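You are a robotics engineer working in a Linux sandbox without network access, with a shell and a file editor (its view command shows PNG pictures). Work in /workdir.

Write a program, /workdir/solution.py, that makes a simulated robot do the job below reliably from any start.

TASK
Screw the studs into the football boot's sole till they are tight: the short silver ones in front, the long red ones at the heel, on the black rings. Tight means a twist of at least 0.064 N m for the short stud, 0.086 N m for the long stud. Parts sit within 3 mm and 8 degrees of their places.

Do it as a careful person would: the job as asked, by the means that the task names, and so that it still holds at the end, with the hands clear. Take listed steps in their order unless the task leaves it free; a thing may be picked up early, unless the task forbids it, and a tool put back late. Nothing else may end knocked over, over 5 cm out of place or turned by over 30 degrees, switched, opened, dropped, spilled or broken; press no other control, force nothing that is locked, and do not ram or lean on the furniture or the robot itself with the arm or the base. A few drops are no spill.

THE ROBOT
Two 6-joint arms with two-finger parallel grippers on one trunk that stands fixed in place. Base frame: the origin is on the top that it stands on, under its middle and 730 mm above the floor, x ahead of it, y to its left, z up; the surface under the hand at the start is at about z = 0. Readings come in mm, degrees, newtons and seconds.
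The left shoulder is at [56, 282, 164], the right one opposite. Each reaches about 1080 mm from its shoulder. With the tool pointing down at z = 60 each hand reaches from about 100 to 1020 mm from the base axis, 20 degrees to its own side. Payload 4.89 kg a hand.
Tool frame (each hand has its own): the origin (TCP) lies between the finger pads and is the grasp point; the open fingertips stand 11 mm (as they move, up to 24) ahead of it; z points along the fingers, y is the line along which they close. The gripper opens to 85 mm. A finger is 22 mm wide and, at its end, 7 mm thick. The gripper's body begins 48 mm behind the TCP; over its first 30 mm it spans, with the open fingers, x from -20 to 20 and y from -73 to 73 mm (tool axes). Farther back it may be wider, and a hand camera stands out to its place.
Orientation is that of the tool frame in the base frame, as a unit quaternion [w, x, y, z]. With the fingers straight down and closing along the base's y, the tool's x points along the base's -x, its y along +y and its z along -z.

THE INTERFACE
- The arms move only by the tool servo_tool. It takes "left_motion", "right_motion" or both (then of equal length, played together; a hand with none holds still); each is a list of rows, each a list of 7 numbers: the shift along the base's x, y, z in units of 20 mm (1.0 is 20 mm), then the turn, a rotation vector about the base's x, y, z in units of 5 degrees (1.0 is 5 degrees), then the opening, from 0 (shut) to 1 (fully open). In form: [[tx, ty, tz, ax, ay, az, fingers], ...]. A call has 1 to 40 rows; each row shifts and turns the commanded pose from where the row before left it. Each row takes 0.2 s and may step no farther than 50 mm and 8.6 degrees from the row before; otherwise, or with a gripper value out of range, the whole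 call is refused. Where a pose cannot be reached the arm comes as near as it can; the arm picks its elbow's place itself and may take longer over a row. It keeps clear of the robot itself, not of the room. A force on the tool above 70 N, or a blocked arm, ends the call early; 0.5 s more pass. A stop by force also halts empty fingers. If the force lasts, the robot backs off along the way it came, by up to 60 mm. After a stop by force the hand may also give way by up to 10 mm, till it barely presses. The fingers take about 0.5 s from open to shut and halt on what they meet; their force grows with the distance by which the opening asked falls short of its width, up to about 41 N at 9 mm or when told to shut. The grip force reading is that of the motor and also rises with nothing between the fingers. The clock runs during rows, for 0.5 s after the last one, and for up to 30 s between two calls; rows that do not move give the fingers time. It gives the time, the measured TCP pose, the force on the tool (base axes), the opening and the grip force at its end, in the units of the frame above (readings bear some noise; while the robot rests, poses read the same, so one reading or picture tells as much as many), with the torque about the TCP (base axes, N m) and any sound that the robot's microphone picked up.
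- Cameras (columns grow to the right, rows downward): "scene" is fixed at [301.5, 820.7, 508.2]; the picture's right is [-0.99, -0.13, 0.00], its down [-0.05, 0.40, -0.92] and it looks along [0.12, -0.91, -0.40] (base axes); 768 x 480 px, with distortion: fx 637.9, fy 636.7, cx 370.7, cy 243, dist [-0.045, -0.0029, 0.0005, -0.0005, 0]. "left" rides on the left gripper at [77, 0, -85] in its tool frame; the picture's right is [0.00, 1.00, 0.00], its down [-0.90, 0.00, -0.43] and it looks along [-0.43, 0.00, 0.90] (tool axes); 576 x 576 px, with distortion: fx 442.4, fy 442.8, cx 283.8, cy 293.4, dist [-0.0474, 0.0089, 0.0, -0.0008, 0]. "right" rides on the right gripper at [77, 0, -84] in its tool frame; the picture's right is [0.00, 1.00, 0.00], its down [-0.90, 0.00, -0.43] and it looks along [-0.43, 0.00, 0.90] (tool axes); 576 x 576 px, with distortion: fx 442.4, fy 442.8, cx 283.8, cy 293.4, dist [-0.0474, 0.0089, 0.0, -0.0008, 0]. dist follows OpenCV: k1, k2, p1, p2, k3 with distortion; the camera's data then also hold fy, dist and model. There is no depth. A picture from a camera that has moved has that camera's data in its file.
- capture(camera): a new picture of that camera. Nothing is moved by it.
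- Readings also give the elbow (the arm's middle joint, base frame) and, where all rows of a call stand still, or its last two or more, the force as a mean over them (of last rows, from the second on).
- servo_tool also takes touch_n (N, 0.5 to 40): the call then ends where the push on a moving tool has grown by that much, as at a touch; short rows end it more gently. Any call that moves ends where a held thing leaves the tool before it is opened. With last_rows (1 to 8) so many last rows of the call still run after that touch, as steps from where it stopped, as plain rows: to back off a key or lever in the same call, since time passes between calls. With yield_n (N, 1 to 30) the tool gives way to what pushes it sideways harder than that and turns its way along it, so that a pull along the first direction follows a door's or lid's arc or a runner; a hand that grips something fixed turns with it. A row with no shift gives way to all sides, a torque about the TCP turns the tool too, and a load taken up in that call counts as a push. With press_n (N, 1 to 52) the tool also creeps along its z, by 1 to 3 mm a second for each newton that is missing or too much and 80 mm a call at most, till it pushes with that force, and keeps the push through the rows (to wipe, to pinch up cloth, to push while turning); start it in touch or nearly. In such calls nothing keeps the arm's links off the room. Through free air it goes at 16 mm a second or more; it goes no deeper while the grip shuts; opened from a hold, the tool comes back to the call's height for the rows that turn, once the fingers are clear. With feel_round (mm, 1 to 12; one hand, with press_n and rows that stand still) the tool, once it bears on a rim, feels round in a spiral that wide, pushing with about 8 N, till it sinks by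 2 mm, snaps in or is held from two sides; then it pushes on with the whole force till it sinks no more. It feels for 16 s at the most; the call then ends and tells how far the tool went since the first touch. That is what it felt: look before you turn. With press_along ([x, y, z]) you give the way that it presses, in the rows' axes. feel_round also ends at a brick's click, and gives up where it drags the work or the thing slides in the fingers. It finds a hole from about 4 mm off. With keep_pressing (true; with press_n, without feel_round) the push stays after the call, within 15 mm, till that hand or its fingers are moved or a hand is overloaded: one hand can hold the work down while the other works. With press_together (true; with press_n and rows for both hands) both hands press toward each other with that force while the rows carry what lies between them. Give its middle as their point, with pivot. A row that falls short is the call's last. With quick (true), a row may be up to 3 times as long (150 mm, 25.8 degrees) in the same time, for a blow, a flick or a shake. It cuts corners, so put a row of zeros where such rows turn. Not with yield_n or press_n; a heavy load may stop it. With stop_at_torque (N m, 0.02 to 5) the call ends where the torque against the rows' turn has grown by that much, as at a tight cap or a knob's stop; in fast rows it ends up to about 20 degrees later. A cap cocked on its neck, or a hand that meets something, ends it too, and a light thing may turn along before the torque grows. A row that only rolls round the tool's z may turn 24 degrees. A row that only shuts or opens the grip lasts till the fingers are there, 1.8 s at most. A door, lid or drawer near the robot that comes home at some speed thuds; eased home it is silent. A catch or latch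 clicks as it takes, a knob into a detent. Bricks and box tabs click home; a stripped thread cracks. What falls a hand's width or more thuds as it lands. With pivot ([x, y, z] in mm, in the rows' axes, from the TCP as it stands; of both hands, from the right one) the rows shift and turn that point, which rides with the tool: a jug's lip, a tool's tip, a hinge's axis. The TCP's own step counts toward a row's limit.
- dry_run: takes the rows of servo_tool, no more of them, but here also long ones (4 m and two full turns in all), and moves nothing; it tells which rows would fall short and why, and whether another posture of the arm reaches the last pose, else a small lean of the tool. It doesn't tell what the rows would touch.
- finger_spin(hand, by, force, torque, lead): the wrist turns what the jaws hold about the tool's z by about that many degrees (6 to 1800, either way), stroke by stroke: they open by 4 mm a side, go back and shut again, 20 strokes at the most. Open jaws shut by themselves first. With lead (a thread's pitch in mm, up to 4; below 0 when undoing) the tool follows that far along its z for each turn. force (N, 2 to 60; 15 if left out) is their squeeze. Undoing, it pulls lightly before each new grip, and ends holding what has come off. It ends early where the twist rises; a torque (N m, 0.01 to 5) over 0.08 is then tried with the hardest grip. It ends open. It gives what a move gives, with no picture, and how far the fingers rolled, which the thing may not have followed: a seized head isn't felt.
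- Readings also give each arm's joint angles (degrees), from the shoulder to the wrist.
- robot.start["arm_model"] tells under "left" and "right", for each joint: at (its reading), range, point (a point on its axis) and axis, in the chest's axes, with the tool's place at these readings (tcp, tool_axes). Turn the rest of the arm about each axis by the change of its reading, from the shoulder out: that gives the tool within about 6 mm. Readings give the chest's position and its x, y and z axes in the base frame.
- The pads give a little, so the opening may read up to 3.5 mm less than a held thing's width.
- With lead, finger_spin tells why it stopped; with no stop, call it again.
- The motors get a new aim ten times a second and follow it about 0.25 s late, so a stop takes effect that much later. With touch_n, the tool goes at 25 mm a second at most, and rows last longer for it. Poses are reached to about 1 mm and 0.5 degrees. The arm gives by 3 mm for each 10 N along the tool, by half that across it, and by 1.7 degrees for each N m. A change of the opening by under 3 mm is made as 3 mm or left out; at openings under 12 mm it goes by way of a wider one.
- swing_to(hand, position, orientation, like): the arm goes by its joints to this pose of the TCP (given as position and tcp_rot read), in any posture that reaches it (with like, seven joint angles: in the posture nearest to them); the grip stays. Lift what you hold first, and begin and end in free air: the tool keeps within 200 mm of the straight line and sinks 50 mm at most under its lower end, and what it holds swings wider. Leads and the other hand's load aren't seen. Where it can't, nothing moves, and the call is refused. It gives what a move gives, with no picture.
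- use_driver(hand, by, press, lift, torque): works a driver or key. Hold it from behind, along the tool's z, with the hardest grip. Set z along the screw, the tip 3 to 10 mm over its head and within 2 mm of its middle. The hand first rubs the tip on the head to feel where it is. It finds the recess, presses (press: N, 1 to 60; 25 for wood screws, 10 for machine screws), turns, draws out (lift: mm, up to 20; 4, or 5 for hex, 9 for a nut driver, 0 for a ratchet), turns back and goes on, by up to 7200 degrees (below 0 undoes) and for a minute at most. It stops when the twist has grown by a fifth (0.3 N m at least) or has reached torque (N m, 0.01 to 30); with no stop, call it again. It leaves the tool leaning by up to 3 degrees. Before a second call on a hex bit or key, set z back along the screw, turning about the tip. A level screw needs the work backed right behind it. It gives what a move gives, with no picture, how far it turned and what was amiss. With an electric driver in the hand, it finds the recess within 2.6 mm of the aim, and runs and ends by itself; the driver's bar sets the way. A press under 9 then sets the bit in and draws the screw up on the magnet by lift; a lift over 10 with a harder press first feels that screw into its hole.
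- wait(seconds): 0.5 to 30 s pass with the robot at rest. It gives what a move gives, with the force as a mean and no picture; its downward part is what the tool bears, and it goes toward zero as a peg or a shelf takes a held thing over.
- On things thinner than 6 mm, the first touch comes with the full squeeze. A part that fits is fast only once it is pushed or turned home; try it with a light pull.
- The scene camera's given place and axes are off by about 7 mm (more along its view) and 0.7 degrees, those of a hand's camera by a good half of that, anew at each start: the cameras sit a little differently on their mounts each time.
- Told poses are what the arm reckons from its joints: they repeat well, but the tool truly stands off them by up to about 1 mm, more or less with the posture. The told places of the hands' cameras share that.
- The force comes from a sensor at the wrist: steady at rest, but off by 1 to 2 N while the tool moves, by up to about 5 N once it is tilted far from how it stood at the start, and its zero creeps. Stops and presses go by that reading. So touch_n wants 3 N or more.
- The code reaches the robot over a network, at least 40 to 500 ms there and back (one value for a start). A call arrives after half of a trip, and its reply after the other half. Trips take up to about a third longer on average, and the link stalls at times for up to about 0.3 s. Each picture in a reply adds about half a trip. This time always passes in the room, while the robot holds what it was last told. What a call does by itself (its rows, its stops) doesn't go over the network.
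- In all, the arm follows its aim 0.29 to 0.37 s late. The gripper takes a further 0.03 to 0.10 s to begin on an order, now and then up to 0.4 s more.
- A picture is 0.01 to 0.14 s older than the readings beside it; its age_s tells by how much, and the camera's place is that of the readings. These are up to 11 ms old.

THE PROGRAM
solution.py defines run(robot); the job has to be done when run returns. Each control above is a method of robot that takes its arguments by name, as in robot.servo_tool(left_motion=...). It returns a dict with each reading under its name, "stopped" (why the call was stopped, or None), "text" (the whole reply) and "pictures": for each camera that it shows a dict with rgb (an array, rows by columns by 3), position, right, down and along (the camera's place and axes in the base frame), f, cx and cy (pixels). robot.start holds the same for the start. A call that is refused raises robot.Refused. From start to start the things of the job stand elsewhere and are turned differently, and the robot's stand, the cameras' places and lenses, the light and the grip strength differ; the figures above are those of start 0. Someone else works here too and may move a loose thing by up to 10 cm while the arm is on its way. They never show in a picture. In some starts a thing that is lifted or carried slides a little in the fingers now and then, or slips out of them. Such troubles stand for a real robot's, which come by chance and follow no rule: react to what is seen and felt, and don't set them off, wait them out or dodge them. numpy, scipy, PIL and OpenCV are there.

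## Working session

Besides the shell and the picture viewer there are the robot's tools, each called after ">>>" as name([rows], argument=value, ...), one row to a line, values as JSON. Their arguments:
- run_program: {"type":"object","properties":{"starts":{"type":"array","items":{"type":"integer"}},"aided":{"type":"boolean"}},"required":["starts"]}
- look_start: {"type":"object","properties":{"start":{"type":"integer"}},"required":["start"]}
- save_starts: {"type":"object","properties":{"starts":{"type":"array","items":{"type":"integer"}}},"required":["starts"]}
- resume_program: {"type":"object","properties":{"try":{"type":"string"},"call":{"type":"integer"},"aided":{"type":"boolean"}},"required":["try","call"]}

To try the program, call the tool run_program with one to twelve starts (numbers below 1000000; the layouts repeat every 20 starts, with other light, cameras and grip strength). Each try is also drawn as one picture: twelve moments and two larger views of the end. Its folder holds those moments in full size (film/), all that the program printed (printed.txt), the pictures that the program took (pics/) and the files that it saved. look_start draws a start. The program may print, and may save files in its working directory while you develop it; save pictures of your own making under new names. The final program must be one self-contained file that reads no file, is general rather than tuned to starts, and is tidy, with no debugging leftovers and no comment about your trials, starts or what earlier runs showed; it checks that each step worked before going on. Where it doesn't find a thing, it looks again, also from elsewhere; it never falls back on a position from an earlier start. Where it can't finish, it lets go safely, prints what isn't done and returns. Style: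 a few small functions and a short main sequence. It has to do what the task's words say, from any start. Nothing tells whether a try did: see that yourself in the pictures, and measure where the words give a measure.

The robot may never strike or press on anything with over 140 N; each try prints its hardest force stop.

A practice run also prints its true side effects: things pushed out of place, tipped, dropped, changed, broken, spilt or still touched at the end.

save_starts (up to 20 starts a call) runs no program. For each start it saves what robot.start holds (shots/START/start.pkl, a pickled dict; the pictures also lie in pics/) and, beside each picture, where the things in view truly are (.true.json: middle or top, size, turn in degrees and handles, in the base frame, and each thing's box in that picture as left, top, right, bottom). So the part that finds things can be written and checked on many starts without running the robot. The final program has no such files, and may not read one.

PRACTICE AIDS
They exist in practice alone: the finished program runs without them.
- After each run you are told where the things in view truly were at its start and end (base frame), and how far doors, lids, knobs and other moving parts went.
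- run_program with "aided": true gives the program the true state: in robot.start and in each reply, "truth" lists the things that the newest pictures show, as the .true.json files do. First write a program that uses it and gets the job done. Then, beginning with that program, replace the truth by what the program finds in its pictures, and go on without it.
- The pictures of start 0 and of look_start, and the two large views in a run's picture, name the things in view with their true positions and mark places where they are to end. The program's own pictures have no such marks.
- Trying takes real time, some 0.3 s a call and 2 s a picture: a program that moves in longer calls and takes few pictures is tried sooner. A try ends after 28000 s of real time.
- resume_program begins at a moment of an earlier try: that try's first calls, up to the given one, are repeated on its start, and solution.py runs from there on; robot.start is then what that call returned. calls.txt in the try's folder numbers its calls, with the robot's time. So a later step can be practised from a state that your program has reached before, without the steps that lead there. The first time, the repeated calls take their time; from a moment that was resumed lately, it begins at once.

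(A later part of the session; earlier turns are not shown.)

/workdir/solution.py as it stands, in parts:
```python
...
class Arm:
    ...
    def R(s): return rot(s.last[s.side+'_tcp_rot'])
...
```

```bash
cd /workdir; cat > tmp/v1.py <<'EOF'
import pickle
from collections import namedtuple

import cv2
import numpy as np
from scipy.ndimage import map_coordinates
from scipy.optimize import least_squares
from scipy.spatial.transform import Rotation as Rot

np.set_printoptions(precision=2, suppress=True, linewidth=200)
LOG = []
DOWN = Rot.from_quat([0, 1, 0, 0])
UP = np.array([0.0, 0.0, 1.0])
SOLE_Z = 112.0
SOCKETS = np.array([[-94, 22.5, 114.6], [-94, -22.5, 114.6], [22, 29, 112], [22, -29, 112], [76, 24, 112], [76, -32, 112]])
Kind = namedtuple('Kind', 'name width mid_z grip_z seat_z twist')
RING = Kind('ring', 22, 27, 48.0, 136, 0)
LONG = Kind('long stud', 16, 25, 43.0, 143, 0.086)
SHORT = Kind('short stud', 16, 25, 43.0, 139, 0.064)


def spin(deg):
    return Rot.from_euler('z', deg, degrees=True)


def wrap(a, period=360):
    return (a + period / 2) % period - period / 2


class Hand:
    def __init__(self, robot, side):
        self.robot, self.side, self.reply = robot, side, robot.start
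        self.opening = 85
        self.mount = None

    def read(self, name):
        return np.array(self.reply[f'{self.side}_{name}'], float)

    @property
    def position(self):
        return self.read('position')

    @property
    def rotation(self):
        return Rot.from_quat(np.roll(self.read('tcp_rot'), -1))

    @property
    def yaw(self):
        return wrap((self.rotation * DOWN.inv()).as_euler('ZYX', degrees=True)[0] - 10) + 10

    def show(self, tag):
        l = self.reply; k = self.side
        e = (self.rotation * DOWN.inv()).as_euler('ZYX', degrees=True)
        extra = [x for x in l['text'].split('\n') if not x.startswith(('left_', 'right_', 'chest', 'time', 'right joints', 'left joints'))]
        print('   ', tag, 't', l['time'], l[k + '_position'], np.round(e, 1), 'F', l[k + '_wrist_force'], 'Tz', l[k + '_torque'][2], 'op', l[k + '_opening'], l[k + '_finger_force'], 'j6', l[k + '_joint angles'][-1], extra or '')

    def play(self, steps, rest=0, **options):
        rows = [[*map(float, np.r_[np.divide(d, 20), np.divide(w, 5)]), self.opening / 85] for d, w in steps]
        rows += [[0.0] * 6 + [self.opening / 85]] * rest
        self.reply = self.robot.servo_tool(**{f'{self.side}_motion': rows}, **options)
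        self.show(str(options or ''))
        return self.reply['stopped']

    def move(self, goal, yaw=None, step=40, rest=1, **options):
        yaw = self.yaw if yaw is None else yaw
        shift = np.array(goal, float) - self.position
        lean = (spin(self.yaw) * DOWN * self.rotation.inv()).as_rotvec(degrees=True)
        turn = UP * (yaw - self.yaw)
        n = int(max(np.linalg.norm(shift) / step, abs(yaw - self.yaw) / 7.5)) + 1
        steps = [(shift / n, turn / n + (lean if i == 0 else 0)) for i in range(n)]
        return self.play(steps, rest, **options)

    def roll(self, angle, step=20, rest=0, **options):
        n = int(abs(angle) / step - 1e-6) + 1
        axis = self.rotation.apply(UP)
        return self.play([(0 * UP, -UP * angle / n)] * n, rest, **options)

    def grip(self, opening):
        self.opening = opening
        self.play([], 3)
        return float(self.read('opening'))

    def look(self, tag=''):
        reply = self.robot.capture(camera=self.side)
        picture = reply['pictures'][self.side]
        if self.mount is None:
            axes = Rot.from_matrix(np.array([picture[k] for k in ('right', 'down', 'along')]).T)
            back = self.rotation.inv()
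            self.mount = np.r_[back.apply(picture['position'] - self.position), (back * axes).as_rotvec()]
        LOG.append(dict(tag=tag, pic=picture, p=self.position, q=self.rotation.as_quat(), mount=self.mount, truth=reply.get('truth'), op=float(self.read('opening'))))
        for t in reply.get('truth') or []:
            if tag.startswith(('held', 'socket', 'done')) and t['name'] in ('short stud', 'long stud', 'spacer ring') and np.linalg.norm(t['centre'] - self.position) < 45:
                print('   TRUTH', tag, t['name'], 'in tool', self.rotation.inv().apply(t['centre'] - self.position), t['centre'], 'tilt', t['tilt'])
        return View(picture, self.position, self.rotation, self.mount)


class View:
    def __init__(self, picture, tcp, tool, mount):
        self.rgb = picture['rgb'].astype(np.float32)
        self.lens = np.array([[picture['f'], 0, picture['cx']], [0, picture['fy'], picture['cy']], [0, 0, 1.0]])
        self.dist = np.array(picture['dist'], float)
        self.tcp, self.tool = tcp, tool
        self.set_mount(mount)

    def set_mount(self, mount):
        self.place = self.tcp + self.tool.apply(mount[:3])
        self.axes = (self.tool * Rot.from_rotvec(mount[3:])).as_matrix()
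        return self

    def pixel(self, points):
        q = (points - self.place) @ self.axes
        x, y = q[..., 0] / q[..., 2], q[..., 1] / q[..., 2]
        k1, k2, p1, p2, k3 = self.dist
        r = x * x + y * y
        g = 1 + r * (k1 + r * (k2 + r * k3))
        bent = np.stack([x * g + 2 * p1 * x * y + p2 * (r + 2 * x * x), y * g + p1 * (r + 2 * y * y) + 2 * p2 * x * y], -1)
        return bent * np.diag(self.lens)[:2] + self.lens[:2, 2]

    def point(self, pixels, z):
        flat = cv2.undistortPoints(np.array(pixels, float).reshape(-1, 1, 2), self.lens, self.dist).reshape(-1, 2)
        rays = np.c_[flat, np.ones(len(flat))] @ self.axes.T
        return self.place + rays * (z - self.place[2]) / rays[:, 2:]

    def plan(self, centre, half, res):
        """The picture laid flat on the level plane through centre, and the place of each of its cells."""
        g = np.arange(-half, half + res / 2, res)
        x, y = np.meshgrid(g, g)
        cells = np.stack([x, y, 0 * x], -1) + centre
        uv = self.pixel(cells).astype(np.float32)
        return cv2.remap(self.rgb, uv[..., 0], uv[..., 1], cv2.INTER_LINEAR), cells


def lime(rgb):
    r, g, b = np.moveaxis(cv2.GaussianBlur(rgb, (0, 0), 1), -1, 0)
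    return (g > 0.94 * r) & (b < 0.72 * g) & (g > 45)


def blue(rgb):
    r, g, b = np.moveaxis(cv2.GaussianBlur(rgb, (0, 0), 1), -1, 0)
    return (b > 1.5 * r + 4) & (b > 1.2 * g)


def regions(mask, least):
    count, labels, stats, _ = cv2.connectedComponentsWithStats(mask.astype(np.uint8), connectivity=4)
    order = np.argsort(-stats[1:, 4]) + 1
    return [labels == i for i in order if stats[i, 4] >= least]


def hull(mask):
    out = np.zeros(mask.shape, np.uint8)
    cv2.fillConvexPoly(out, cv2.convexHull(cv2.findNonZero(mask.astype(np.uint8))), 1)
    return out > 0


def sole_outline(view):
    """Middle, heading and length of the biggest lime patch."""
    flat, cells = view.plan(np.r_[view.point([288, 230], SOLE_Z)[0]], 300, 1.5)
    mask = lime(flat)
    joined = cv2.morphologyEx(mask.astype(np.uint8), cv2.MORPH_CLOSE, cv2.getStructuringElement(cv2.MORPH_ELLIPSE, (25, 25)))
    solid = cv2.morphologyEx(cv2.morphologyEx(mask.astype(np.uint8), cv2.MORPH_CLOSE, np.ones((3, 3))), cv2.MORPH_OPEN, np.ones((5, 5)))
    found = regions(solid, 800)
    if not found:
        return None
    toe = cells[found[0]].mean(0)
    rest = [m for m in found[1:] if abs(np.linalg.norm(cells[m].mean(0) - toe) - 140) < 30]
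    if not rest:
        return toe, None
    heel = cells[rest[0]].mean(0)
    print('   sole', toe, heel, found[0].sum() * 2.25, rest[0].sum() * 2.25, np.linalg.norm(toe - heel))
    return (toe + heel) / 2, np.degrees(np.arctan2(*(toe - heel)[1::-1]))


def hole_near(view, guess, reach):
    """The middle of the dark bore inside brass that lies within reach of guess."""
    flat, cells = view.plan(guess, reach + 5, 0.2)
    brass = flat[..., 0] - flat[..., 2]
    r = np.hypot(*np.mgrid[-20:21, -20:21]) * 0.2
    score = cv2.matchTemplate(brass, np.clip(r - 2.2, 0, 0.6).astype(np.float32), cv2.TM_CCOEFF_NORMED, mask=(r < 3.9).astype(np.float32))
    score = np.nan_to_num(score, nan=0, posinf=0, neginf=0)
    i, j = np.unravel_index(score.argmax(), score.shape)
    if score[i, j] < 0.6:
        return None
    centre = cells[i + 20, j + 20].copy()
    a = np.arange(48) * np.pi / 24
    out = np.c_[np.cos(a), np.sin(a), 0 * a]
    radii = np.arange(1.4, 3.6, 0.05)
    full = cv2.GaussianBlur(view.rgb[..., 0] - view.rgb[..., 2], (0, 0), 0.7)
    for _ in range(2):
        uv = view.pixel(centre + out[:, None] * radii[:, None])
        slope = np.gradient(map_coordinates(full, [uv[..., 1], uv[..., 0]], order=1), axis=1)
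        weight = np.clip(slope - 0.5 * slope.max(1, keepdims=True), 1e-9, None)
        edge = weight @ radii / weight.sum(1)
        fit = least_squares(lambda x: out[:, :2] @ x[:2] + x[2] - edge, [0, 0, 2.5], loss='soft_l1', f_scale=0.15)
        centre[:2] += fit.x[:2]
    return centre


def sockets_at(pose):
    return spin(pose[2]).apply(SOCKETS) + [pose[0], pose[1], 0]


def camera_over(hand, point, height, yaw, ahead=0):
    offset = (spin(yaw) * DOWN).apply(hand.mount[:3]) + spin(yaw).apply([ahead, 0, 0])
    return np.r_[np.array(point[:2]) - offset[:2], height]


def park(left):
    base = np.array([60, 420, 0.0])
    heading = left.read('joint angles')[0]
    here = spin(heading).apply(left.position - base)
    folded = np.array([200, here[1], 620])
    way = [left.position + 0] + [base + spin(-heading).apply(p) for p in np.linspace(here, folded, 14)[1:]]
    way += [base + spin(-a).apply(folded) for a in np.linspace(heading, 55, 11)[1:]]
    left.play([(d, 0 * UP) for d in np.diff(way, axis=0)], 1)


def find_sole(hand):
    spot, yaw = np.array([310, 190, SOLE_Z]), 0
    for attempt in range(5):
        hand.move(camera_over(hand, spot, 300, yaw, 90), yaw)
        seen = sole_outline(hand.look('sole'))
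        if seen is None:
            continue
        middle, heading = seen
        if heading is not None and attempt > 0 and np.linalg.norm(middle - spot) < 15:
            centre = middle + spin(heading).apply([14, 0, 0])
            return np.array([centre[0], centre[1], heading])
        spot = middle
        if heading is not None:
            yaw = wrap(heading + 90, 180)


def calibrate(hand, pose):
    seen = []
    toe = sockets_at(pose)[2:].mean(0)
    for yaw, height in ((-100, 230), (0, 260), (110, 230), (120, 175), (10, 175), (-100, 175)):
        hand.move(np.r_[toe[:2], height], yaw, rest=2)
        view = hand.look('cal')
        for k, guess in enumerate(sockets_at(pose)):
            hole = hole_near(view, guess, 14 if len(seen) < 8 else 6)
            if hole is not None and k >= 2:
                seen.append((view, k, view.pixel(hole)))
        told = hand.mount if len({id(v) for v, _, _ in seen}) <= 1 else told

        def misfit(x):
            places = sockets_at(x[6:])
            return np.concatenate([v.set_mount(x[:6]).pixel(places[k]) - uv for v, k, uv in seen] + [(x[:6] - told) / [20, 20, 20, .03, .03, .03]])
        fit = least_squares(misfit, np.r_[hand.mount, pose], loss='soft_l1', f_scale=0.5, x_scale=[1, 1, 1, .01, .01, .01, 1, 1, 1])
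        hand.mount, pose = fit.x[:6], fit.x[6:]
        print('  cal', len(seen), 'rms', np.sqrt(np.mean(fit.fun ** 2)), hand.mount, pose)
    return pose


def parts_in(view, res):
    flat, cells = view.plan(view.point([288, 200], 25)[0], 330 * res + 20, res)
    mask = blue(flat)
    parts = []
    for block in regions(mask, 2500 / res ** 2):
        inside = hull(block) & ~block
        inside = cv2.morphologyEx(inside.astype(np.uint8), cv2.MORPH_OPEN, cv2.getStructuringElement(cv2.MORPH_ELLIPSE, (int(3 / res) | 1,) * 2))
        for blob in regions(inside, 110 / res ** 2):
            blob = hull(blob)
            area = blob.sum() * res ** 2
            r, g, b = np.median(flat[blob], 0)
            kind = LONG if r > 2 * g else RING if area > 320 else SHORT
            middle = cells[blob].mean(0)
            z = (cells[blob] - middle) @ [1, 1j, 0]
            if area < 520:
                parts.append((kind, middle, np.degrees(np.angle(np.sum(z ** 6))) / 6, area))
    return parts


def find_parts(hand):
    hand.move(camera_over(hand, [300, -125], 250, 0, 50), 0)
    parts = parts_in(hand.look('block'), 0.7)
    for p in parts:
        print('  part', p[0].name, *p[1:])
    return parts


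def pick(hand, kind, spot):
    hand.opening = kind.width + 14
    hand.move(camera_over(hand, spot, 190, 0), 0)
    for attempt in range(3):
        hand.move(camera_over(hand, spot, 85, 0), 0, rest=2)
        parts = [p for p in parts_in(hand.look('part'), 0.25) if p[0] == kind]
        if not parts:
            return None
        _, middle, corner, area = min(parts, key=lambda p: np.linalg.norm(p[1] - spot))
        print('  pick', kind.name, middle, corner, area)
        off, spot = np.linalg.norm(middle - spot), middle
        if off < 8:
            break
    yaw = 0 if kind is RING else wrap(corner, 60)
    hand.move(np.r_[spot[:2], 66], yaw)
    hand.look('hover')
    hand.move(np.r_[spot[:2], kind.grip_z], yaw, step=6, touch_n=4)
    width = hand.grip(0)
    offset = hand.rotation.inv().apply(spot - hand.position) * [1, 0, 0]
    print('  offset', offset, 'width', width)
    hand.look('held0')
    grip_z = hand.position[2]
    hand.move(hand.position + 15 * UP, step=6, rest=0)
    hand.move(np.r_[spot[:2], 190])
    hand.look('held1')
    return offset if abs(hand.read('opening') - kind.width) < 1.5 else None


def aim(hand, socket, offset, yaw, height):
    hand.move(np.r_[socket[:2], 190], yaw)
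    hand.move(np.r_[socket[:2], height + 25], yaw, rest=2)
    hole = hole_near(hand.look('socket'), socket, 5)
    print('  socket', socket, hole)
    if hole is None:
        return None
    goal = np.r_[(hole - hand.rotation.apply(offset))[:2], height + 4]
    hand.move(goal, yaw, step=8)
    hand.move(goal, yaw)
    print('  aim error', hand.position - goal)
    return hole


def lay_ring(hand, socket, offset):
    if aim(hand, socket, offset, 0, RING.seat_z + 4) is None:
        return
    hand.play([], 6, press_n=5)
    hand.play([], 4, press_n=3)
    hand.look('held2')
    hand.move(hand.position + 1.0 * UP)
    hand.grip(34)
    hand.move(hand.position + 30 * UP, step=8)
    hand.look('done')


def screw(hand, kind, socket, offset):
    heading = np.degrees(np.arctan2(socket[1] + 420, socket[0] - 60)) - np.degrees(np.arcsin(133 / np.hypot(socket[1] + 420, socket[0] - 60)))
    first = heading + 75
    hole = aim(hand, socket, offset, first, kind.seat_z + 6)
    if hole is None:
        return
    hand.play([], 6, press_n=5)
    hand.look('held2')
    for stroke in range(10):
        start = hand.yaw
        stopped = hand.roll(240, step=12, rest=2, press_n=4, stop_at_torque=0.05)
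        if stopped and hand.read('torque')[2] > 0.035:
            break
        z = hand.position[2]
        hand.grip(26)
        back = 60 * round((first - hand.yaw) / 60)
        hand.roll(-back, step=22)
        hand.move(np.r_[hand.position[:2], z])
        hand.grip(0)
    for i in range(16):
        if hand.read('torque')[2] > 1.8 * kind.twist:
            break
        hand.roll(3, rest=2)
    hand.grip(26)
    hand.move(hand.position + 35 * UP, step=12)
    hand.look('done')


def run(robot):
    left, hand = Hand(robot, 'left'), Hand(robot, 'right')
    try:
        park(left)
        left.look('overview')
        hand.look('first')
        hand.move(np.r_[hand.position[:2], 350], 0)
        hand.move([330, -100, 330], 0)
        pose = find_sole(hand)
        pose = calibrate(hand, pose)
        for kind, k in [(RING, 0), (RING, 1), (LONG, 0), (LONG, 1), (SHORT, 2), (SHORT, 3), (SHORT, 4), (SHORT, 5)]:
            print('=====', kind.name, k)
            hand.opening = 36
            hand.move(np.r_[hand.position[:2], 200])
            parts = [p for p in find_parts(hand) if p[0] == kind]
            offset = pick(hand, kind, parts[0][1]) if parts else None
            if offset is None:
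                print('NOT PICKED')
                continue
            if kind is RING:
                lay_ring(hand, sockets_at(pose)[k], offset)
            else:
                screw(hand, kind, sockets_at(pose)[k], offset)
        hand.move(np.r_[hand.position[:2], 280])
        hand.look('end')
    finally:
        pickle.dump(LOG, open('log.pkl', 'wb'))
EOF
cp tmp/v1.py solution.py
cat > tmp/t1.py <<'EOF'
import sys; sys.path.insert(0,'.')
from solution import *
TR={0:(310,177,-142),2:(380,192,92),6:(320,173,-15),9:(278,221,-64)}
for s in (0,2,6,9):
    V=pickle.load(open(f'runs/004_start{s}/views.pkl','rb'))
    for i in (0,1,2,14,15):
        pic,l=V[i][2],V[i][3]; R=Rot.from_quat(np.roll(l['right_tcp_rot'],-1)); p=np.array(l['right_position'])
        axes = Rot.from_matrix(np.array([pic[k] for k in ('right', 'down', 'along')]).T)
        v=View(pic,p,R,np.r_[R.inv().apply(pic['position']-p),(R.inv()*axes).as_rotvec()])
        if i<14:
            o=sole_outline(v); print(s,i,o, o[1] and spin(-TR[s][2]).apply(o[0]-[*TR[s][:2],0]),TR[s][2])
            print([None if (h:=hole_near(v,g,10)) is None else (h-g)[:2].round(1).tolist() for g in sockets_at(TR[s])])
        else: print([(k.name[:2],m[:2].round(1).tolist(),round(a),round(ar)) for k,m,a,ar in parts_in(v,0.5)])
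EOF
python3 tmp/t1.py
```

```text
   sole [269.43 147.87 112.  ] [376.78 230.5  112.  ] 13324.5 6183.0 135.47027360657177
0 0 (array([323.1 , 189.18, 112.  ]), np.float64(-142.41097066555145)) [-17.83  -1.53 112.  ] -142
[[-1.7, -0.5], [-1.8, -0.8], [-0.8, -1.0], [-1.0, -1.1], [-0.6, -1.3], [-0.8, -1.4]]
   sole [270.03 147.07 112.  ] [378.97 230.58 112.  ] 13693.5 6111.0 137.25850444935787
0 1 (array([324.5 , 188.82, 112.  ]), np.float64(-142.5261185492406)) [-18.71  -0.39 112.  ] -142
[[0.7, 0.3], [0.5, -0.2], [1.2, -0.2], [0.9, -0.5], [1.4, -0.3], [1.2, -0.5]]
   sole [270.39 148.25 112.  ] [379.06 231.59 112.  ] 13605.75 6162.75 136.9455069638976
0 2 (array([324.72, 189.92, 112.  ]), np.float64(-142.51582597249643)) [-19.56  -1.12 112.  ] -142
[[0.0, 2.2], [-0.1, 2.4], [0.3, 1.6], [0.1, 1.3], [0.6, 1.4], [0.6, 1.0]]
[('ri', [323.5, -167.6], 25, 436), ('ri', [371.7, -167.4], 11, 421), ('lo', [370.7, -125.1], 1, 294), ('lo', [322.9, -125.2], -1, 287), ('sh', [370.8, -37.2], 0, 250), ('sh', [322.6, -37.4], 0, 236), ('sh', [370.8, -81.2], 0, 234), ('sh', [322.7, -81.4], 1, 236)]
[('ri', [322.4, -166.7], 3, 460), ('ri', [371.0, -166.8], 22, 455), ('lo', [369.4, -124.2], -4, 343), ('lo', [321.4, -124.2], 0, 286), ('sh', [369.5, -36.4], 3, 258), ('sh', [321.4, -36.7], 1, 248), ('sh', [369.8, -80.3], 1, 242), ('sh', [321.5, -80.5], 1, 238)]
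   sole [384.55 236.41 112.  ] [386.06 103.56 112.  ] 12618.0 5787.0 132.85303415579796
2 0 (array([385.31, 169.98, 112.  ]), np.float64(90.65087941155466)) [-22.19  -4.53 112.  ] 92
[[3.4, -3.1], [3.8, -3.6], [4.5, -1.8], [4.7, -2.4], [5.0, -1.7], [5.2, -2.2]]
   sole [379.83 245.93 112.  ] [380.77 110.89 112.  ] 13180.5 5944.5 135.0457927633791
2 1 (array([380.3 , 178.41, 112.  ]), np.float64(90.39896702977136)) [-13.59   0.18 112.  ] 92
[[-0.3, 4.7], [-0.0, 4.1], [1.1, 5.4], [1.5, 4.9], [1.8, 5.8], [2.2, 5.3]]
   sole [374.73 241.08 112.  ] [376.1  111.95 112.  ] 12845.25 5341.5 129.13638339766183
2 2 (array([375.41, 176.51, 112.  ]), np.float64(90.60752556819867)) [-15.32   5.12 112.  ] 92
[[-6.8, 1.3], [-6.8, 0.8], [-5.8, 2.2], [-5.5, 1.6], [-5.3, 2.6], [-4.8, 2.1]]
[('ri', [322.2, -211.7], 22, 518), ('ri', [370.3, -211.9], 27, 487), ('lo', [369.9, -169.4], 2, 336), ('lo', [321.7, -169.3], 0, 324), ('sh', [370.0, -81.6], -2, 303), ('sh', [321.9, -81.3], 0, 287), ('sh', [369.9, -125.5], 2, 286), ('sh', [321.8, -125.3], 0, 290)]
[('ri', [370.3, -212.1], -27, 503), ('lo', [369.2, -169.2], -1, 372), ('ri', [369.1, -81.6], -9, 334), ('lo', [320.7, -169.0], 0, 312), ('sh', [321.2, -81.4], 0, 296), ('sh', [369.2, -125.3], 11, 296), ('sh', [321.0, -125.3], 1, 282)]
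   sole [366.18 159.38 112.  ] [235.61 197.38 112.  ] 13308.75 5919.75 135.98908735616305
6 0 (array([300.9 , 178.38, 112.  ]), np.float64(-16.224628142008168)) [-19.85   0.25 112.  ] -15
[[1.2, -0.5], [1.2, 0.4], [-0.7, -0.4], [-0.7, -0.2], [-0.9, -0.5], [-0.9, -0.1]]
   sole [382.98 150.99 112.  ] [239.22 195.29 112.  ] 16218.0 5535.0 150.42791313296232
6 1 (array([311.1 , 173.14, 112.  ]), np.float64(-17.126782737135674)) [ -8.64  -2.17 112.  ] -15
[[-1.2, -0.3], [-1.1, -0.1], [-1.6, -0.3], [-1.6, -0.0], [-1.9, -0.5], [-1.9, -0.1]]
   sole [365.15 156.05 112.  ] [234.82 193.29 112.  ] 13272.75 6059.25 135.54575960545603
6 2 (array([299.99, 174.67, 112.  ]), np.float64(-15.946971762041956)) [-19.76  -3.56 112.  ] -15
[[-1.4, -1.5], [-1.4, -1.2], [-1.6, -1.6], [-1.5, -1.2], [-1.8, -1.6], [-1.8, -1.2]]
[('ri', [270.6, -216.3], -3, 514), ('ri', [318.7, -216.6], -1, 496), ('lo', [317.8, -173.4], 5, 378), ('ri', [269.8, -173.2], 2, 371), ('sh', [318.0, -85.8], -1, 264), ('sh', [269.9, -85.5], -1, 265), ('sh', [270.0, -129.7], -1, 271), ('sh', [319.5, -130.4], 25, 211)]
[('lo', [316.7, -173.4], 13, 481), ('ri', [269.0, -173.6], -1, 468), ('sh', [317.3, -130.2], 1, 279), ('sh', [269.6, -130.2], 0, 275), ('sh', [317.4, -86.3], -2, 259), ('sh', [269.5, -86.4], 0, 252)]
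   sole [295.11 180.41 112.  ] [241.4  295.63 112.  ] 12260.25 5478.75 127.12429544796757
9 0 (array([268.25, 238.02, 112.  ]), np.float64(-65.00558480407797)) [-19.57  -1.3  112.  ] -64
[[-0.2, -1.7], [0.5, -0.9], [-2.3, -0.4], [-1.7, 0.6], [-3.1, 0.2], [-2.5, 1.1]]
   sole [297.86 174.31 112.  ] [244.62 295.6  112.  ] 12957.75 5537.25 132.46242317666145
9 1 (array([271.24, 234.95, 112.  ]), np.float64(-66.30273390751815)) [-15.51   0.04 112.  ] -64
[[2.9, -3.5], [3.4, -3.0], [1.2, -2.5], [1.6, -1.3], [0.4, -2.1], [0.8, -0.9]]
   sole [300.63 176.07 112.  ] [244.95 298.97 112.  ] 13207.5 5827.5 134.92958803278543
9 2 (array([272.79, 237.52, 112.  ]), np.float64(-65.62900003180681)) [-17.13   2.56 112.  ] -64
[[4.6, -0.3], [5.3, 0.0], [2.8, 0.6], [3.4, 1.5], [1.9, 1.3], [2.5, 2.3]]
[('ri', [270.4, -218.5], -28, 469), ('ri', [317.9, -218.9], 24, 459), ('lo', [270.6, -176.0], -1, 338), ('lo', [318.0, -176.2], -2, 325), ('sh', [270.6, -132.5], 0, 286), ('sh', [271.0, -88.7], 0, 274), ('sh', [318.2, -89.0], 0, 260), ('sh', [318.0, -132.6], -2, 254)]
[('ri', [317.6, -216.6], 9, 503), ('lo', [270.6, -174.6], 1, 340), ('lo', [317.8, -174.9], -1, 341), ('sh', [270.7, -131.2], 0, 268), ('sh', [271.0, -88.1], -2, 258), ('sh', [317.9, -88.3], -2, 247), ('sh', [317.9, -131.6], -1, 247)]
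```

```bash
cd /workdir; cat > tmp/t2.py <<'EOF'
import sys; sys.path.insert(0,'.')
from solution import *
from PIL import Image
rows=[]
for s in (0,2,6,9):
    V=pickle.load(open(f'runs/004_start{s}/views.pkl','rb'))
    f=V[15][2]['rgb'].astype(np.float32)
    m=blue(f); ys,xs=np.nonzero(regions(m,100)[0]); sl=np.s_[max(0,ys.mean().astype(int)-110):,max(0,xs.mean().astype(int)-200):]
    g=cv2.GaussianBlur(f,(0,0),0.8); c=(g[...,2]-g[...,0])/(g[...,2]+g[...,0]+6)
    print(s,np.median(f[m],0),np.median(c[m]))
    t=[f,np.repeat(m[...,None]*255,3,2),np.repeat(np.clip(c*300+60,0,255)[...,None],3,2)]
    rows.append(np.hstack([cv2.resize(x[sl][:220,:400].astype(np.uint8),(640,352)) for x in t]))
Image.fromarray(np.vstack(rows)).save('tmp/a.png')
EOF
python3 tmp/t2.py
```

```text
0 [ 52.  78. 122.] 0.38093707
2 [39. 53. 81.] 0.3348819
6 [ 74. 103. 146.] 0.29933804
9 [ 64.  88. 134.] 0.32009044
```

View /workdir/tmp/a.png

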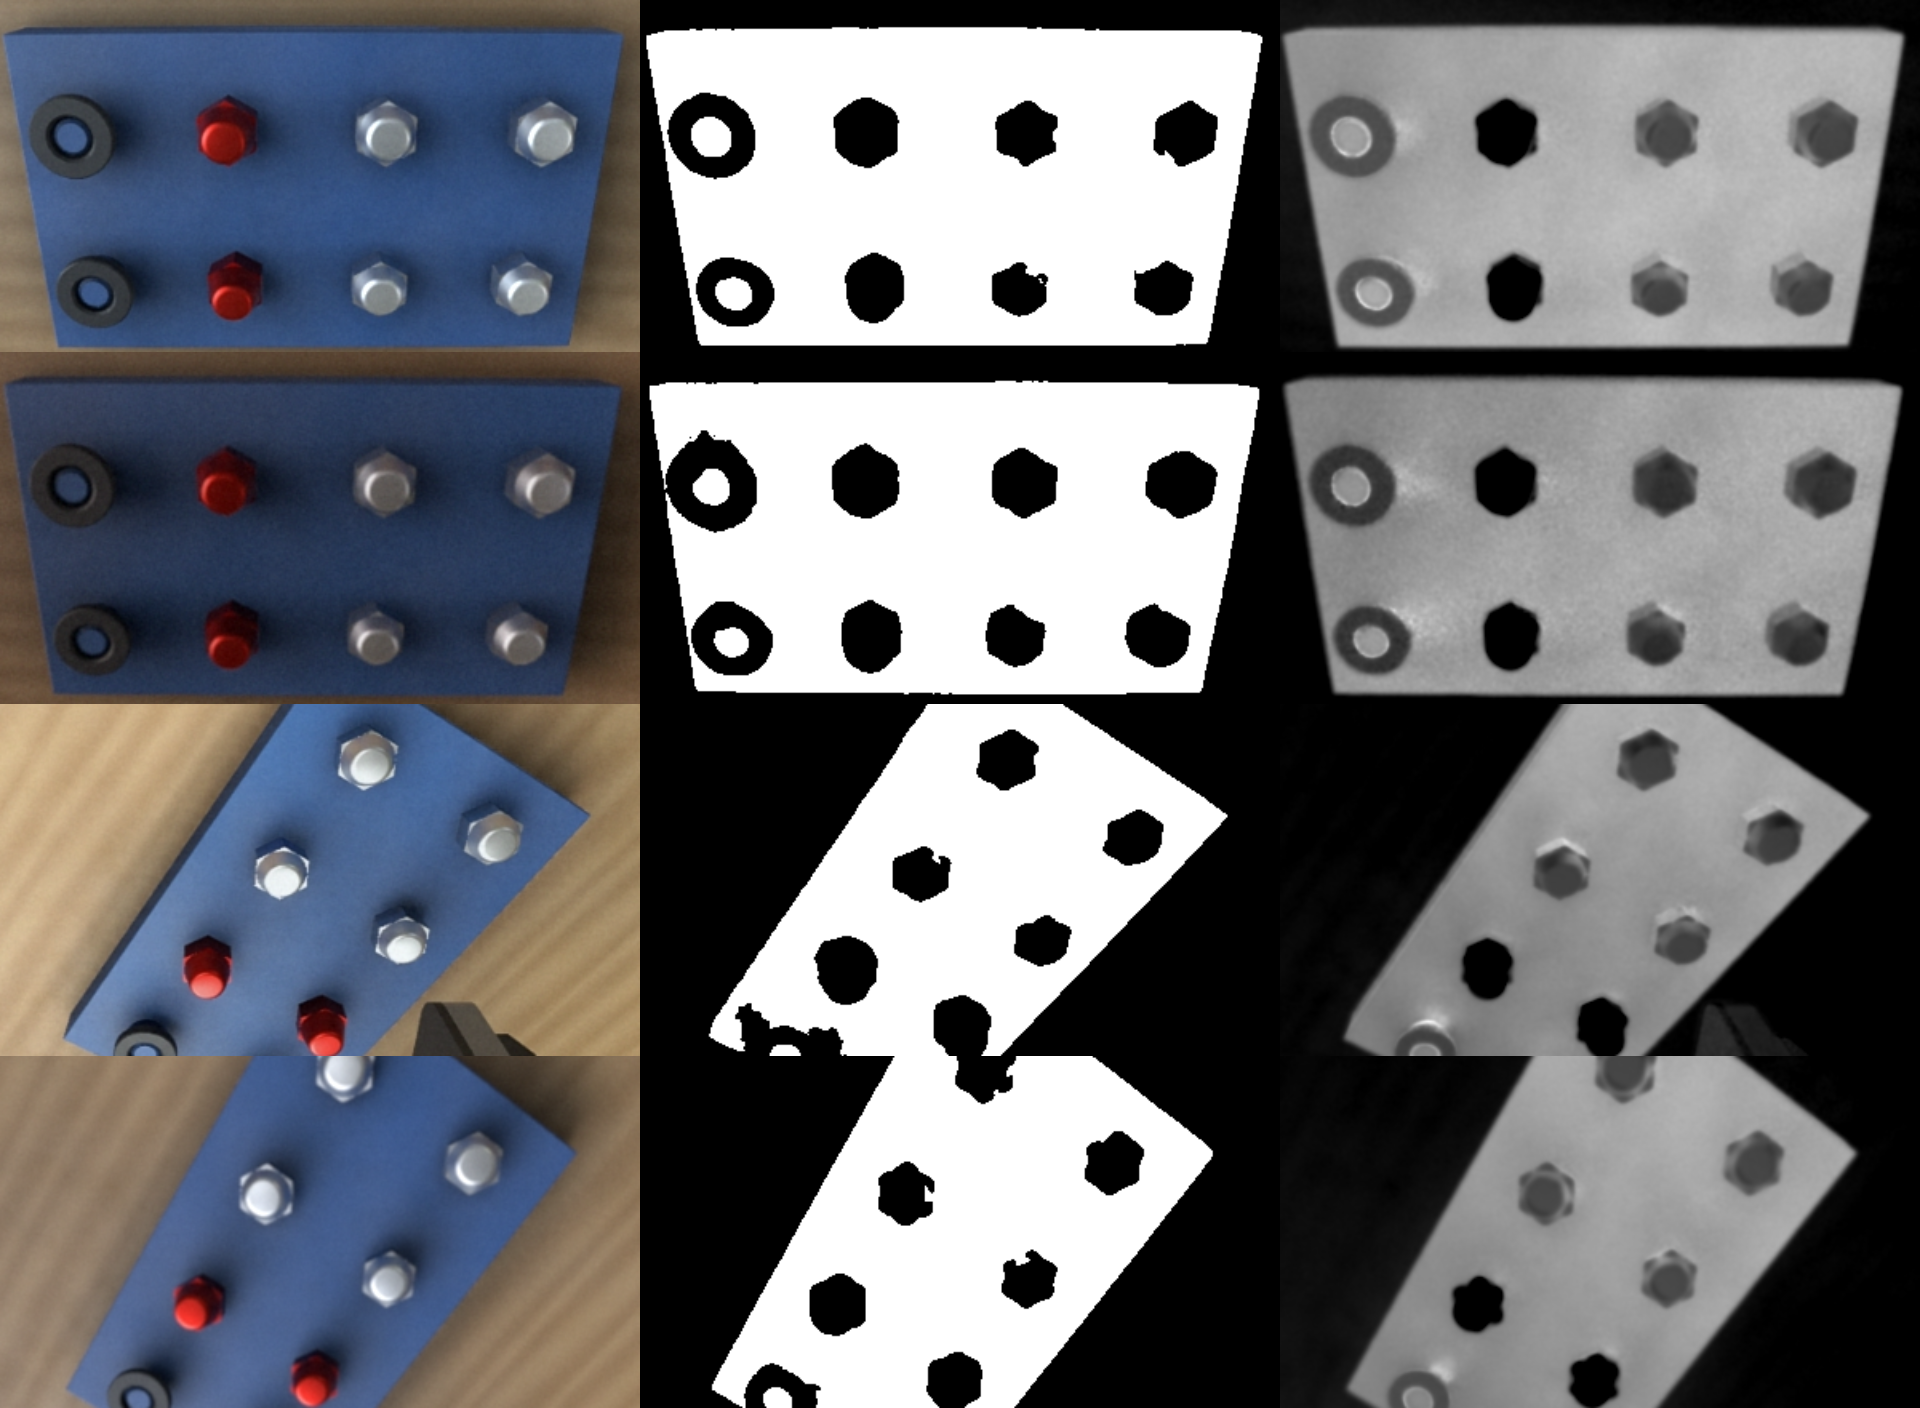

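```bash
cd /workdir; python3 - <<'EOF'
s=open('tmp/v1.py').read()
s=s.replace("""    r, g, b = np.moveaxis(cv2.GaussianBlur(rgb, (0, 0), 1), -1, 0)
    return (b > 1.5 * r + 4) & (b > 1.2 * g)
""","""    r, g, b = np.moveaxis(cv2.GaussianBlur(rgb, (0, 0), 1), -1, 0)
    tint = (b - r) / (b + r + 6)
    rough = (tint > 0.17) & (b > 1.15 * g)
    return tint > 0.66 * np.median(tint[rough]) if rough.any() else rough
""")
s=s.replace("kind = LONG if r > 2 * g else RING if area > 320 else SHORT","kind = LONG if r > 1.7 * g else RING if area > 335 else SHORT")
s=s.replace("""            centre = middle + spin(heading).apply([14, 0, 0])
            return np.array([centre[0], centre[1], heading])""","""            centre = middle + spin(heading).apply([18.5, 0, 0])
            return np.array([centre[0], centre[1], heading + 1])""")
open('tmp/v1.py','w').write(s)
EOF
cp tmp/v1.py solution.py; python3 tmp/t1.py | grep "^\[('"
```

```text
[('ri', [323.5, -167.7], 21, 466), ('ri', [371.7, -167.5], -23, 443), ('lo', [370.8, -125.1], 0, 306), ('lo', [322.9, -125.2], 0, 296), ('sh', [370.6, -37.4], -1, 268), ('sh', [322.6, -37.5], 0, 253), ('sh', [370.8, -81.2], 0, 251), ('sh', [322.8, -81.4], 1, 250)]
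[('ri', [322.2, -166.8], 4, 496), ('ri', [371.0, -166.9], 17, 474), ('lo', [369.4, -124.2], -1, 353), ('lo', [321.4, -124.3], -1, 294), ('sh', [369.5, -36.6], 2, 280), ('sh', [321.5, -36.8], 2, 264), ('sh', [369.6, -80.3], 2, 259), ('sh', [321.4, -80.4], -1, 254)]
[('ri', [322.3, -211.7], -27, 505), ('ri', [370.3, -212.0], 24, 476), ('lo', [369.9, -169.5], 0, 328), ('lo', [321.6, -169.3], 0, 320), ('sh', [370.0, -81.5], -2, 301), ('sh', [322.0, -81.3], 0, 284), ('sh', [370.0, -125.5], -1, 280), ('sh', [321.8, -125.3], 0, 288)]
[('ri', [370.3, -212.2], 13, 500), ('lo', [369.3, -169.3], 0, 372), ('sh', [369.1, -81.6], -9, 334), ('lo', [320.8, -169.1], -1, 310), ('sh', [321.2, -81.4], -3, 299), ('sh', [369.2, -125.4], 10, 300), ('sh', [321.0, -125.3], 1, 282)]
[('ri', [270.6, -216.5], 0, 485), ('ri', [318.8, -216.6], 5, 466), ('lo', [317.8, -173.4], 4, 371), ('lo', [269.9, -173.2], 1, 359), ('sh', [270.0, -85.5], 0, 255), ('sh', [318.0, -85.8], 0, 257), ('sh', [269.6, -130.3], -1, 239), ('sh', [319.5, -130.4], 20, 203)]
[('lo', [316.9, -173.5], 14, 454), ('ri', [318.1, -216.3], 12, 446), ('lo', [269.2, -173.5], 0, 428), ('sh', [317.3, -130.1], 1, 268), ('sh', [317.4, -86.2], 0, 247), ('sh', [269.2, -130.6], -1, 248), ('sh', [269.5, -86.2], 0, 242)]
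[('ri', [270.5, -218.7], -30, 469), ('ri', [317.9, -219.0], 26, 462), ('lo', [270.6, -176.0], -1, 338), ('lo', [318.0, -176.2], -1, 326), ('sh', [270.6, -132.5], 0, 286), ('sh', [271.0, -88.7], 0, 275), ('sh', [318.1, -89.0], 0, 261), ('sh', [318.0, -132.6], -1, 256)]
[('ri', [317.8, -217.3], -3, 477), ('ri', [270.4, -216.8], 2, 480), ('lo', [317.8, -175.0], -1, 334), ('lo', [270.5, -174.6], 1, 330), ('sh', [270.6, -131.3], 1, 260), ('sh', [271.1, -88.0], -1, 254), ('sh', [317.9, -88.3], -1, 242), ('sh', [317.8, -131.6], -1, 246)]
```

>>> run_program(starts=[0], aided=true)

```text
start 0: the program ran to its end; ended at 1132 s after 554 calls; force stops 1, the hardest at 70 N; side effects: none; picture: runs/011_start0/film.png
truly, at the start (base frame, mm): boot cradle middle [310.0, 177.0, 58.0], turned -142.0 degrees; spacer ring middle [321.0, -166.0, 26.0], turned -90.0 degrees; spacer ring middle [369.0, -166.0, 26.0], turned -90.0 degrees; short stud middle [321.0, -36.0, 20.0], turned -90.0 degrees; short stud middle [369.0, -36.0, 20.0], turned -90.0 degrees; short stud middle [321.0, -80.0, 20.0], turned -90.0 degrees; short stud middle [369.0, -80.0, 20.0], turned -90.0 degrees; long stud middle [321.0, -124.0, 22.0], turned -90.0 degrees; long stud middle [369.0, -124.0, 22.0], turned -90.0 degrees; boot stud leaflet middle [668.0, 29.0, 133.0], turned -99.0 degrees; pink t-shirt middle [699.0, 463.0, 46.0], its own corners (two of the hem, then the upper outer ends) [[797.0, 421.0, 2.0], [765.0, 439.0, 2.0], [796.0, 503.0, 31.0], [794.0, 489.0, 4.0]], the middle of its top edge [640.0, 485.0, 79.0], 12% lying open; stud block middle [345.0, -100.0, 14.0], turned -90.0 degrees
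truly, at the end (base frame, mm): boot cradle middle [309.0, 177.0, 58.0], turned -142.0 degrees; spacer ring middle [397.0, 216.0, 114.0], turned -91.0 degrees; spacer ring middle [370.0, 252.0, 114.0], turned -91.0 degrees; short stud middle [274.0, 186.0, 116.0], turned 43.0 degrees; short stud middle [310.0, 140.0, 116.0], turned 38.0 degrees; short stud middle [230.0, 155.0, 116.0], turned 47.0 degrees; short stud middle [264.0, 111.0, 116.0], turned 40.0 degrees; long stud middle [369.0, 252.0, 122.0], turned 41.0 degrees; long stud middle [397.0, 217.0, 122.0], turned 35.0 degrees; stud block middle [345.0, -100.0, 14.0], turned -90.0 degrees
]
     t 1111.4 [229.7, 154.8, 139.2] [155.2  -0.1  -0.1] F [-1.3, -0.1, 0.9] Tz 0.0 op 25.8 0.0 j6 -94.6 ['stops so far: 1, the hardest at 70 N']
     t 1112.6 [229.7, 154.8, 139.2] [154.9  -0.1  -0.1] F [-1.2, -0.4, 0.8] Tz 0.0 op 25.8 0.2 j6 -94.5 ['stops so far: 1, the hardest at 70 N']
     t 1114.1 [229.8, 155.0, 139.3] [155.   -0.   -0.2] F [-0.7, 0.8, 1.1] Tz 0.03 op 16.0 41.1 j6 -94.5 ['stops so far: 1, the hardest at 70 N']
    {'press_n': 4, 'stop_at_torque': 0.05} t 1115.1 [229.8, 155.0, 139.3] [149.7  -0.1  -0.1] F [-1.5, 0.1, 0.6] Tz -0.11 op 16.0 40.7 j6 -89.1 ['stops so far: 1, the hardest at 70 N', 'stopped in row 3 (right hand): the torque grew by the amount asked; the commanded pose is now the measured one']
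     t 1116.6 [229.8, 155.1, 139.3] [149.7  -0.1  -0.1] F [-1.3, -0.3, 0.2] Tz -0.02 op 25.8 0.0 j6 -89.2 ['stops so far: 1, the hardest at 70 N']
     t 1117.6 [229.8, 155.1, 139.3] [149.7  -0.1  -0.1] F [-1.3, -0.2, 0.1] Tz -0.01 op 25.8 0.1 j6 -89.2 ['stops so far: 1, the hardest at 70 N']
     t 1118.7 [229.8, 155.1, 139.3] [149.7  -0.1  -0.1] F [-1.3, -0.2, 0.2] Tz -0.02 op 25.8 0.0 j6 -89.2 ['stops so far: 1, the hardest at 70 N']
     t 1120.2 [229.8, 155.0, 139.3] [149.7  -0.1  -0.1] F [-1.4, -0.2, 0.3] Tz 0.02 op 16.0 40.8 j6 -89.2 ['stops so far: 1, the hardest at 70 N']
     t 1121.5 [229.8, 155.0, 139.3] [147.2  -0.   -0.1] F [-1.0, -0.3, 1.0] Tz 0.06 op 16.0 41.4 j6 -86.6 ['stops so far: 1, the hardest at 70 N']
     t 1122.9 [229.8, 155.0, 139.3] [144.1  -0.   -0.1] F [-1.2, -0.3, 0.9] Tz 0.07 op 16.0 40.5 j6 -83.5 ['stops so far: 1, the hardest at 70 N']
     t 1124.2 [229.8, 155.0, 139.3] [140.8  -0.1  -0.1] F [-1.4, -0.6, 1.1] Tz 0.07 op 16.0 41.1 j6 -80.3 ['stops so far: 1, the hardest at 70 N']
     t 1125.5 [229.8, 155.0, 139.3] [138.2  -0.1  -0.1] F [-1.6, -0.2, 0.4] Tz 0.11 op 16.0 41.4 j6 -77.6 ['stops so far: 1, the hardest at 70 N']
     t 1126.8 [229.7, 155.0, 139.3] [135.4  -0.1   0. ] F [-1.3, -0.1, 1.0] Tz 0.29 op 16.3 40.9 j6 -74.9 ['stops so far: 1, the hardest at 70 N']
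     t 1128.4 [229.7, 155.1, 139.3] [135.   -0.1   0. ] F [-1.3, -0.5, 0.9] Tz -0.01 op 25.8 0.1 j6 -74.4 ['stops so far: 1, the hardest at 70 N']
     t 1129.9 [229.6, 154.7, 174.7] [135.   -0.   -0.1] F [-0.8, 0.0, 0.3] Tz -0.03 op 25.8 0.0 j6 -74.4 ['stops so far: 1, the hardest at 70 N']
     t 1131.6 [230.1, 154.8, 279.7] [135.    0.3   0. ] F [-0.9, -0.3, 0.2] Tz -0.03 op 25.8 0.1 j6 -74.2 ['stops so far: 1, the hardest at 70 N']
```

```bash
cd /workdir; d=$(ls -d runs/* | tail -1); echo $d; grep -v "^     *t \|^    {" $d/printed.txt | grep -v "^  part" | cut -c1-200 | head -90
```

```text
runs/011_start0
   sole [270.14 146.76 112.  ] [379.01 230.46 112.  ] 13765.5 6140.25 137.32081267487345
   sole [269.97 147.14 112.  ] [377.63 230.02 112.  ] 13529.25 6185.25 135.86999638571783
  cal 4 rms 0.04949510385774377 [ 77.6   -0.1  -84.55  -0.35  -0.35   1.54] [ 309.64  176.61 -141.78]
  cal 8 rms 0.06899054172965464 [ 77.94  -0.34 -84.7   -0.35  -0.35   1.54] [ 309.78  177.17 -141.78]
  cal 12 rms 0.09625286071258589 [ 76.98  -0.36 -85.19  -0.35  -0.34   1.54] [ 309.68  177.12 -141.72]
  cal 16 rms 0.10133292844862703 [ 77.14  -0.78 -85.18  -0.35  -0.34   1.54] [ 309.67  177.15 -141.71]
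  cal 20 rms 0.10116125021507459 [ 77.03  -0.75 -85.21  -0.35  -0.34   1.54] [ 309.64  177.16 -141.69]
  cal 24 rms 0.11879651508320509 [ 77.03  -0.69 -85.22  -0.35  -0.34   1.54] [ 309.58  177.22 -141.62]
===== ring 0
  pick ring [ 321.05 -166.6    25.  ] 12.57886397191731 437.6875
  offset [-0.04 -0.    0.  ] width 22.1
   TRUTH held0 spacer ring in tool [ 0.01  0.53 22.  ] [321.0, -166.0, 26.0] tilt 0
   TRUTH held1 spacer ring in tool [-0.23 -0.17 22.4 ] [320.0, -167.0, 168.0] tilt 0
   TRUTH socket spacer ring in tool [-0.45 -0.11 22.2 ] [398.0, 218.0, 143.0] tilt 0
  socket [397.23 217.95 114.6 ] [397.41 217.39 114.6 ]
  aim error [ 0.23  0.22 -0.1 ]
   TRUTH held2 spacer ring in tool [-0.5   0.19 21.4 ] [398.0, 217.0, 115.0] tilt 0
===== ring 1
  pick ring [ 369.05 -166.38   25.  ] 18.751029964537842 435.1875
  offset [-0.55  0.    0.  ] width 22.1
   TRUTH held0 spacer ring in tool [-0.49 -0.37 22.2 ] [369.0, -167.0, 26.0] tilt 0
   TRUTH held1 spacer ring in tool [-0.87 -0.32 21.91] [369.0, -167.0, 168.0] tilt 1
   TRUTH socket spacer ring in tool [-0.87 -0.25 22.11] [371.0, 253.0, 143.0] tilt 0
  socket [369.29 253.22 114.6 ] [369.71 252.73 114.6 ]
  aim error [-0.26  0.36  0.1 ]
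   TRUTH held2 spacer ring in tool [-0.55 -0.35 22.5 ] [370.0, 252.0, 114.0] tilt 0
===== long stud 0
  pick long stud [ 369.12 -124.4    25.  ] 0.15011839713096384 256.0
  offset [0.05 0.   0.  ] width 16.0
   TRUTH held0 long stud in tool [ 0.19 -0.22 21.  ] [369.0, -125.0, 22.0] tilt 0
   TRUTH held1 long stud in tool [ 0.08 -0.38 20.6 ] [369.0, -125.0, 170.0] tilt 1
   TRUTH socket long stud in tool [-0.24  0.22 21.4 ] [397.0, 218.0, 153.0] tilt 1
  socket [397.23 217.95 114.6 ] [397.63 217.16 114.6 ]
  aim error [-0.2 -0.5  0.1]
   TRUTH held2 spacer ring in tool [ 0.68  0.01 34.  ] [398.0, 217.0, 114.0] tilt 0
   TRUTH held2 long stud in tool [ 0.04  0.78 21.  ] [397.0, 217.0, 127.0] tilt 0
===== long stud 1
  pick long stud [ 321.17 -124.45   25.  ] 0.25179156662114616 259.6875
  offset [-0.57 -0.    0.  ] width 16.0
   TRUTH held0 long stud in tool [-0.4   0.37 21.6 ] [321.0, -124.0, 22.0] tilt 0
   TRUTH held1 long stud in tool [-0.94  0.1  22.1 ] [322.0, -125.0, 169.0] tilt 0
   TRUTH socket long stud in tool [-0.09  0.24 21.1 ] [369.0, 253.0, 153.0] tilt 0
  socket [369.29 253.22 114.6 ] [369.9 252.6 114.6]
  aim error [-0.07 -0.16 -0.5 ]
   TRUTH held2 spacer ring in tool [-0.23  0.54 34.6 ] [370.0, 252.0, 114.0] tilt 0
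   TRUTH held2 long stud in tool [-0.97 -0.11 21.6 ] [370.0, 253.0, 127.0] tilt 0
===== short stud 2
  pick short stud [369.2  -36.39  25.  ] 0.29379607014733816 239.5
  offset [-0.13 -0.    0.  ] width 16.0
   TRUTH held0 short stud in tool [ 0.05  0.35 23.  ] [369.0, -36.0, 20.0] tilt 0
   TRUTH held1 short stud in tool [ 0.19  0.5  23.1 ] [369.0, -36.0, 167.0] tilt 0
   TRUTH socket short stud in tool [ 0.04 -0.12 23.1 ] [311.0, 141.0, 147.0] tilt 0
  socket [310.34 140.83 112.  ] [310.46 140.65 112.  ]
  aim error [0.05 0.45 0.  ]
   TRUTH held2 short stud in tool [ 0.33  0.39 23.  ] [310.0, 140.0, 121.0] tilt 0
===== short stud 3
  pick short stud [320.7  -36.29  25.  ] 0.18240359910734813 222.1875
  offset [-0.01  0.    0.  ] width 16.0
   TRUTH held0 short stud in tool [-0.34 -0.45 23.1 ] [321.0, -37.0, 20.0] tilt 0
   TRUTH held1 short stud in tool [-0.61  0.25 23.6 ] [321.0, -36.0, 166.0] tilt 0
   TRUTH socket short stud in tool [-0.72  0.12 23.2 ] [273.0, 187.0, 147.0] tilt 0
  socket [274.32 186.29 112.  ] [274.44 186.28 112.  ]
  aim error [ 0.35 -0.37  0.  ]
   TRUTH held2 short stud in tool [-0.8   0.44 23.2 ] [274.0, 186.0, 121.0] tilt 0
===== short stud 4
  pick short stud [369.34 -80.29  25.  ] 0.1025434599306373 241.375
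  offset [-0.07  0.    0.  ] width 16.0
   TRUTH held0 short stud in tool [ 0.29 -0.35 23.  ] [369.0, -81.0, 20.0] tilt 0
   TRUTH held1 short stud in tool [ 0.34  0.56 22.8 ] [369.0, -80.0, 168.0] tilt 1
   TRUTH socket short stud in tool [ 0.12  0.53 23.2 ] [265.0, 111.0, 147.0] tilt 0
  socket [264.9  111.22 112.  ] [264.37 111.17 112.  ]
  aim error [-0.12  0.08  0.2 ]
   TRUTH held2 short stud in tool [-0.24  0.35 22.7 ] [264.0, 111.0, 121.0] tilt 0
===== short stud 5
  pick short stud [320.64 -80.48  25.  ] 1.6205809208949908 221.5
  offset [ 0.46 -0.    0.  ] width 16.0
   TRUTH held0 short stud in tool [ 1.06  0.24 22.51] [320.0, -80.0, 20.0] tilt 0
   TRUTH held1 short stud in tool [ 0.26 -0.49 22.1 ] [320.0, -81.0, 168.0] tilt 0
   TRUTH socket short stud in tool [ 0.81  0.73 22.5 ] [230.0, 154.0, 148.0] tilt 0
  socket [230.13 155.11 112.  ] [229.83 155.42 112.  ]
  aim error [ 0.1  -0.05 -0.2 ]
   TRUTH held2 short stud in tool [ 0.88  0.1  22.5 ] [230.0, 155.0, 121.0] tilt 0
```

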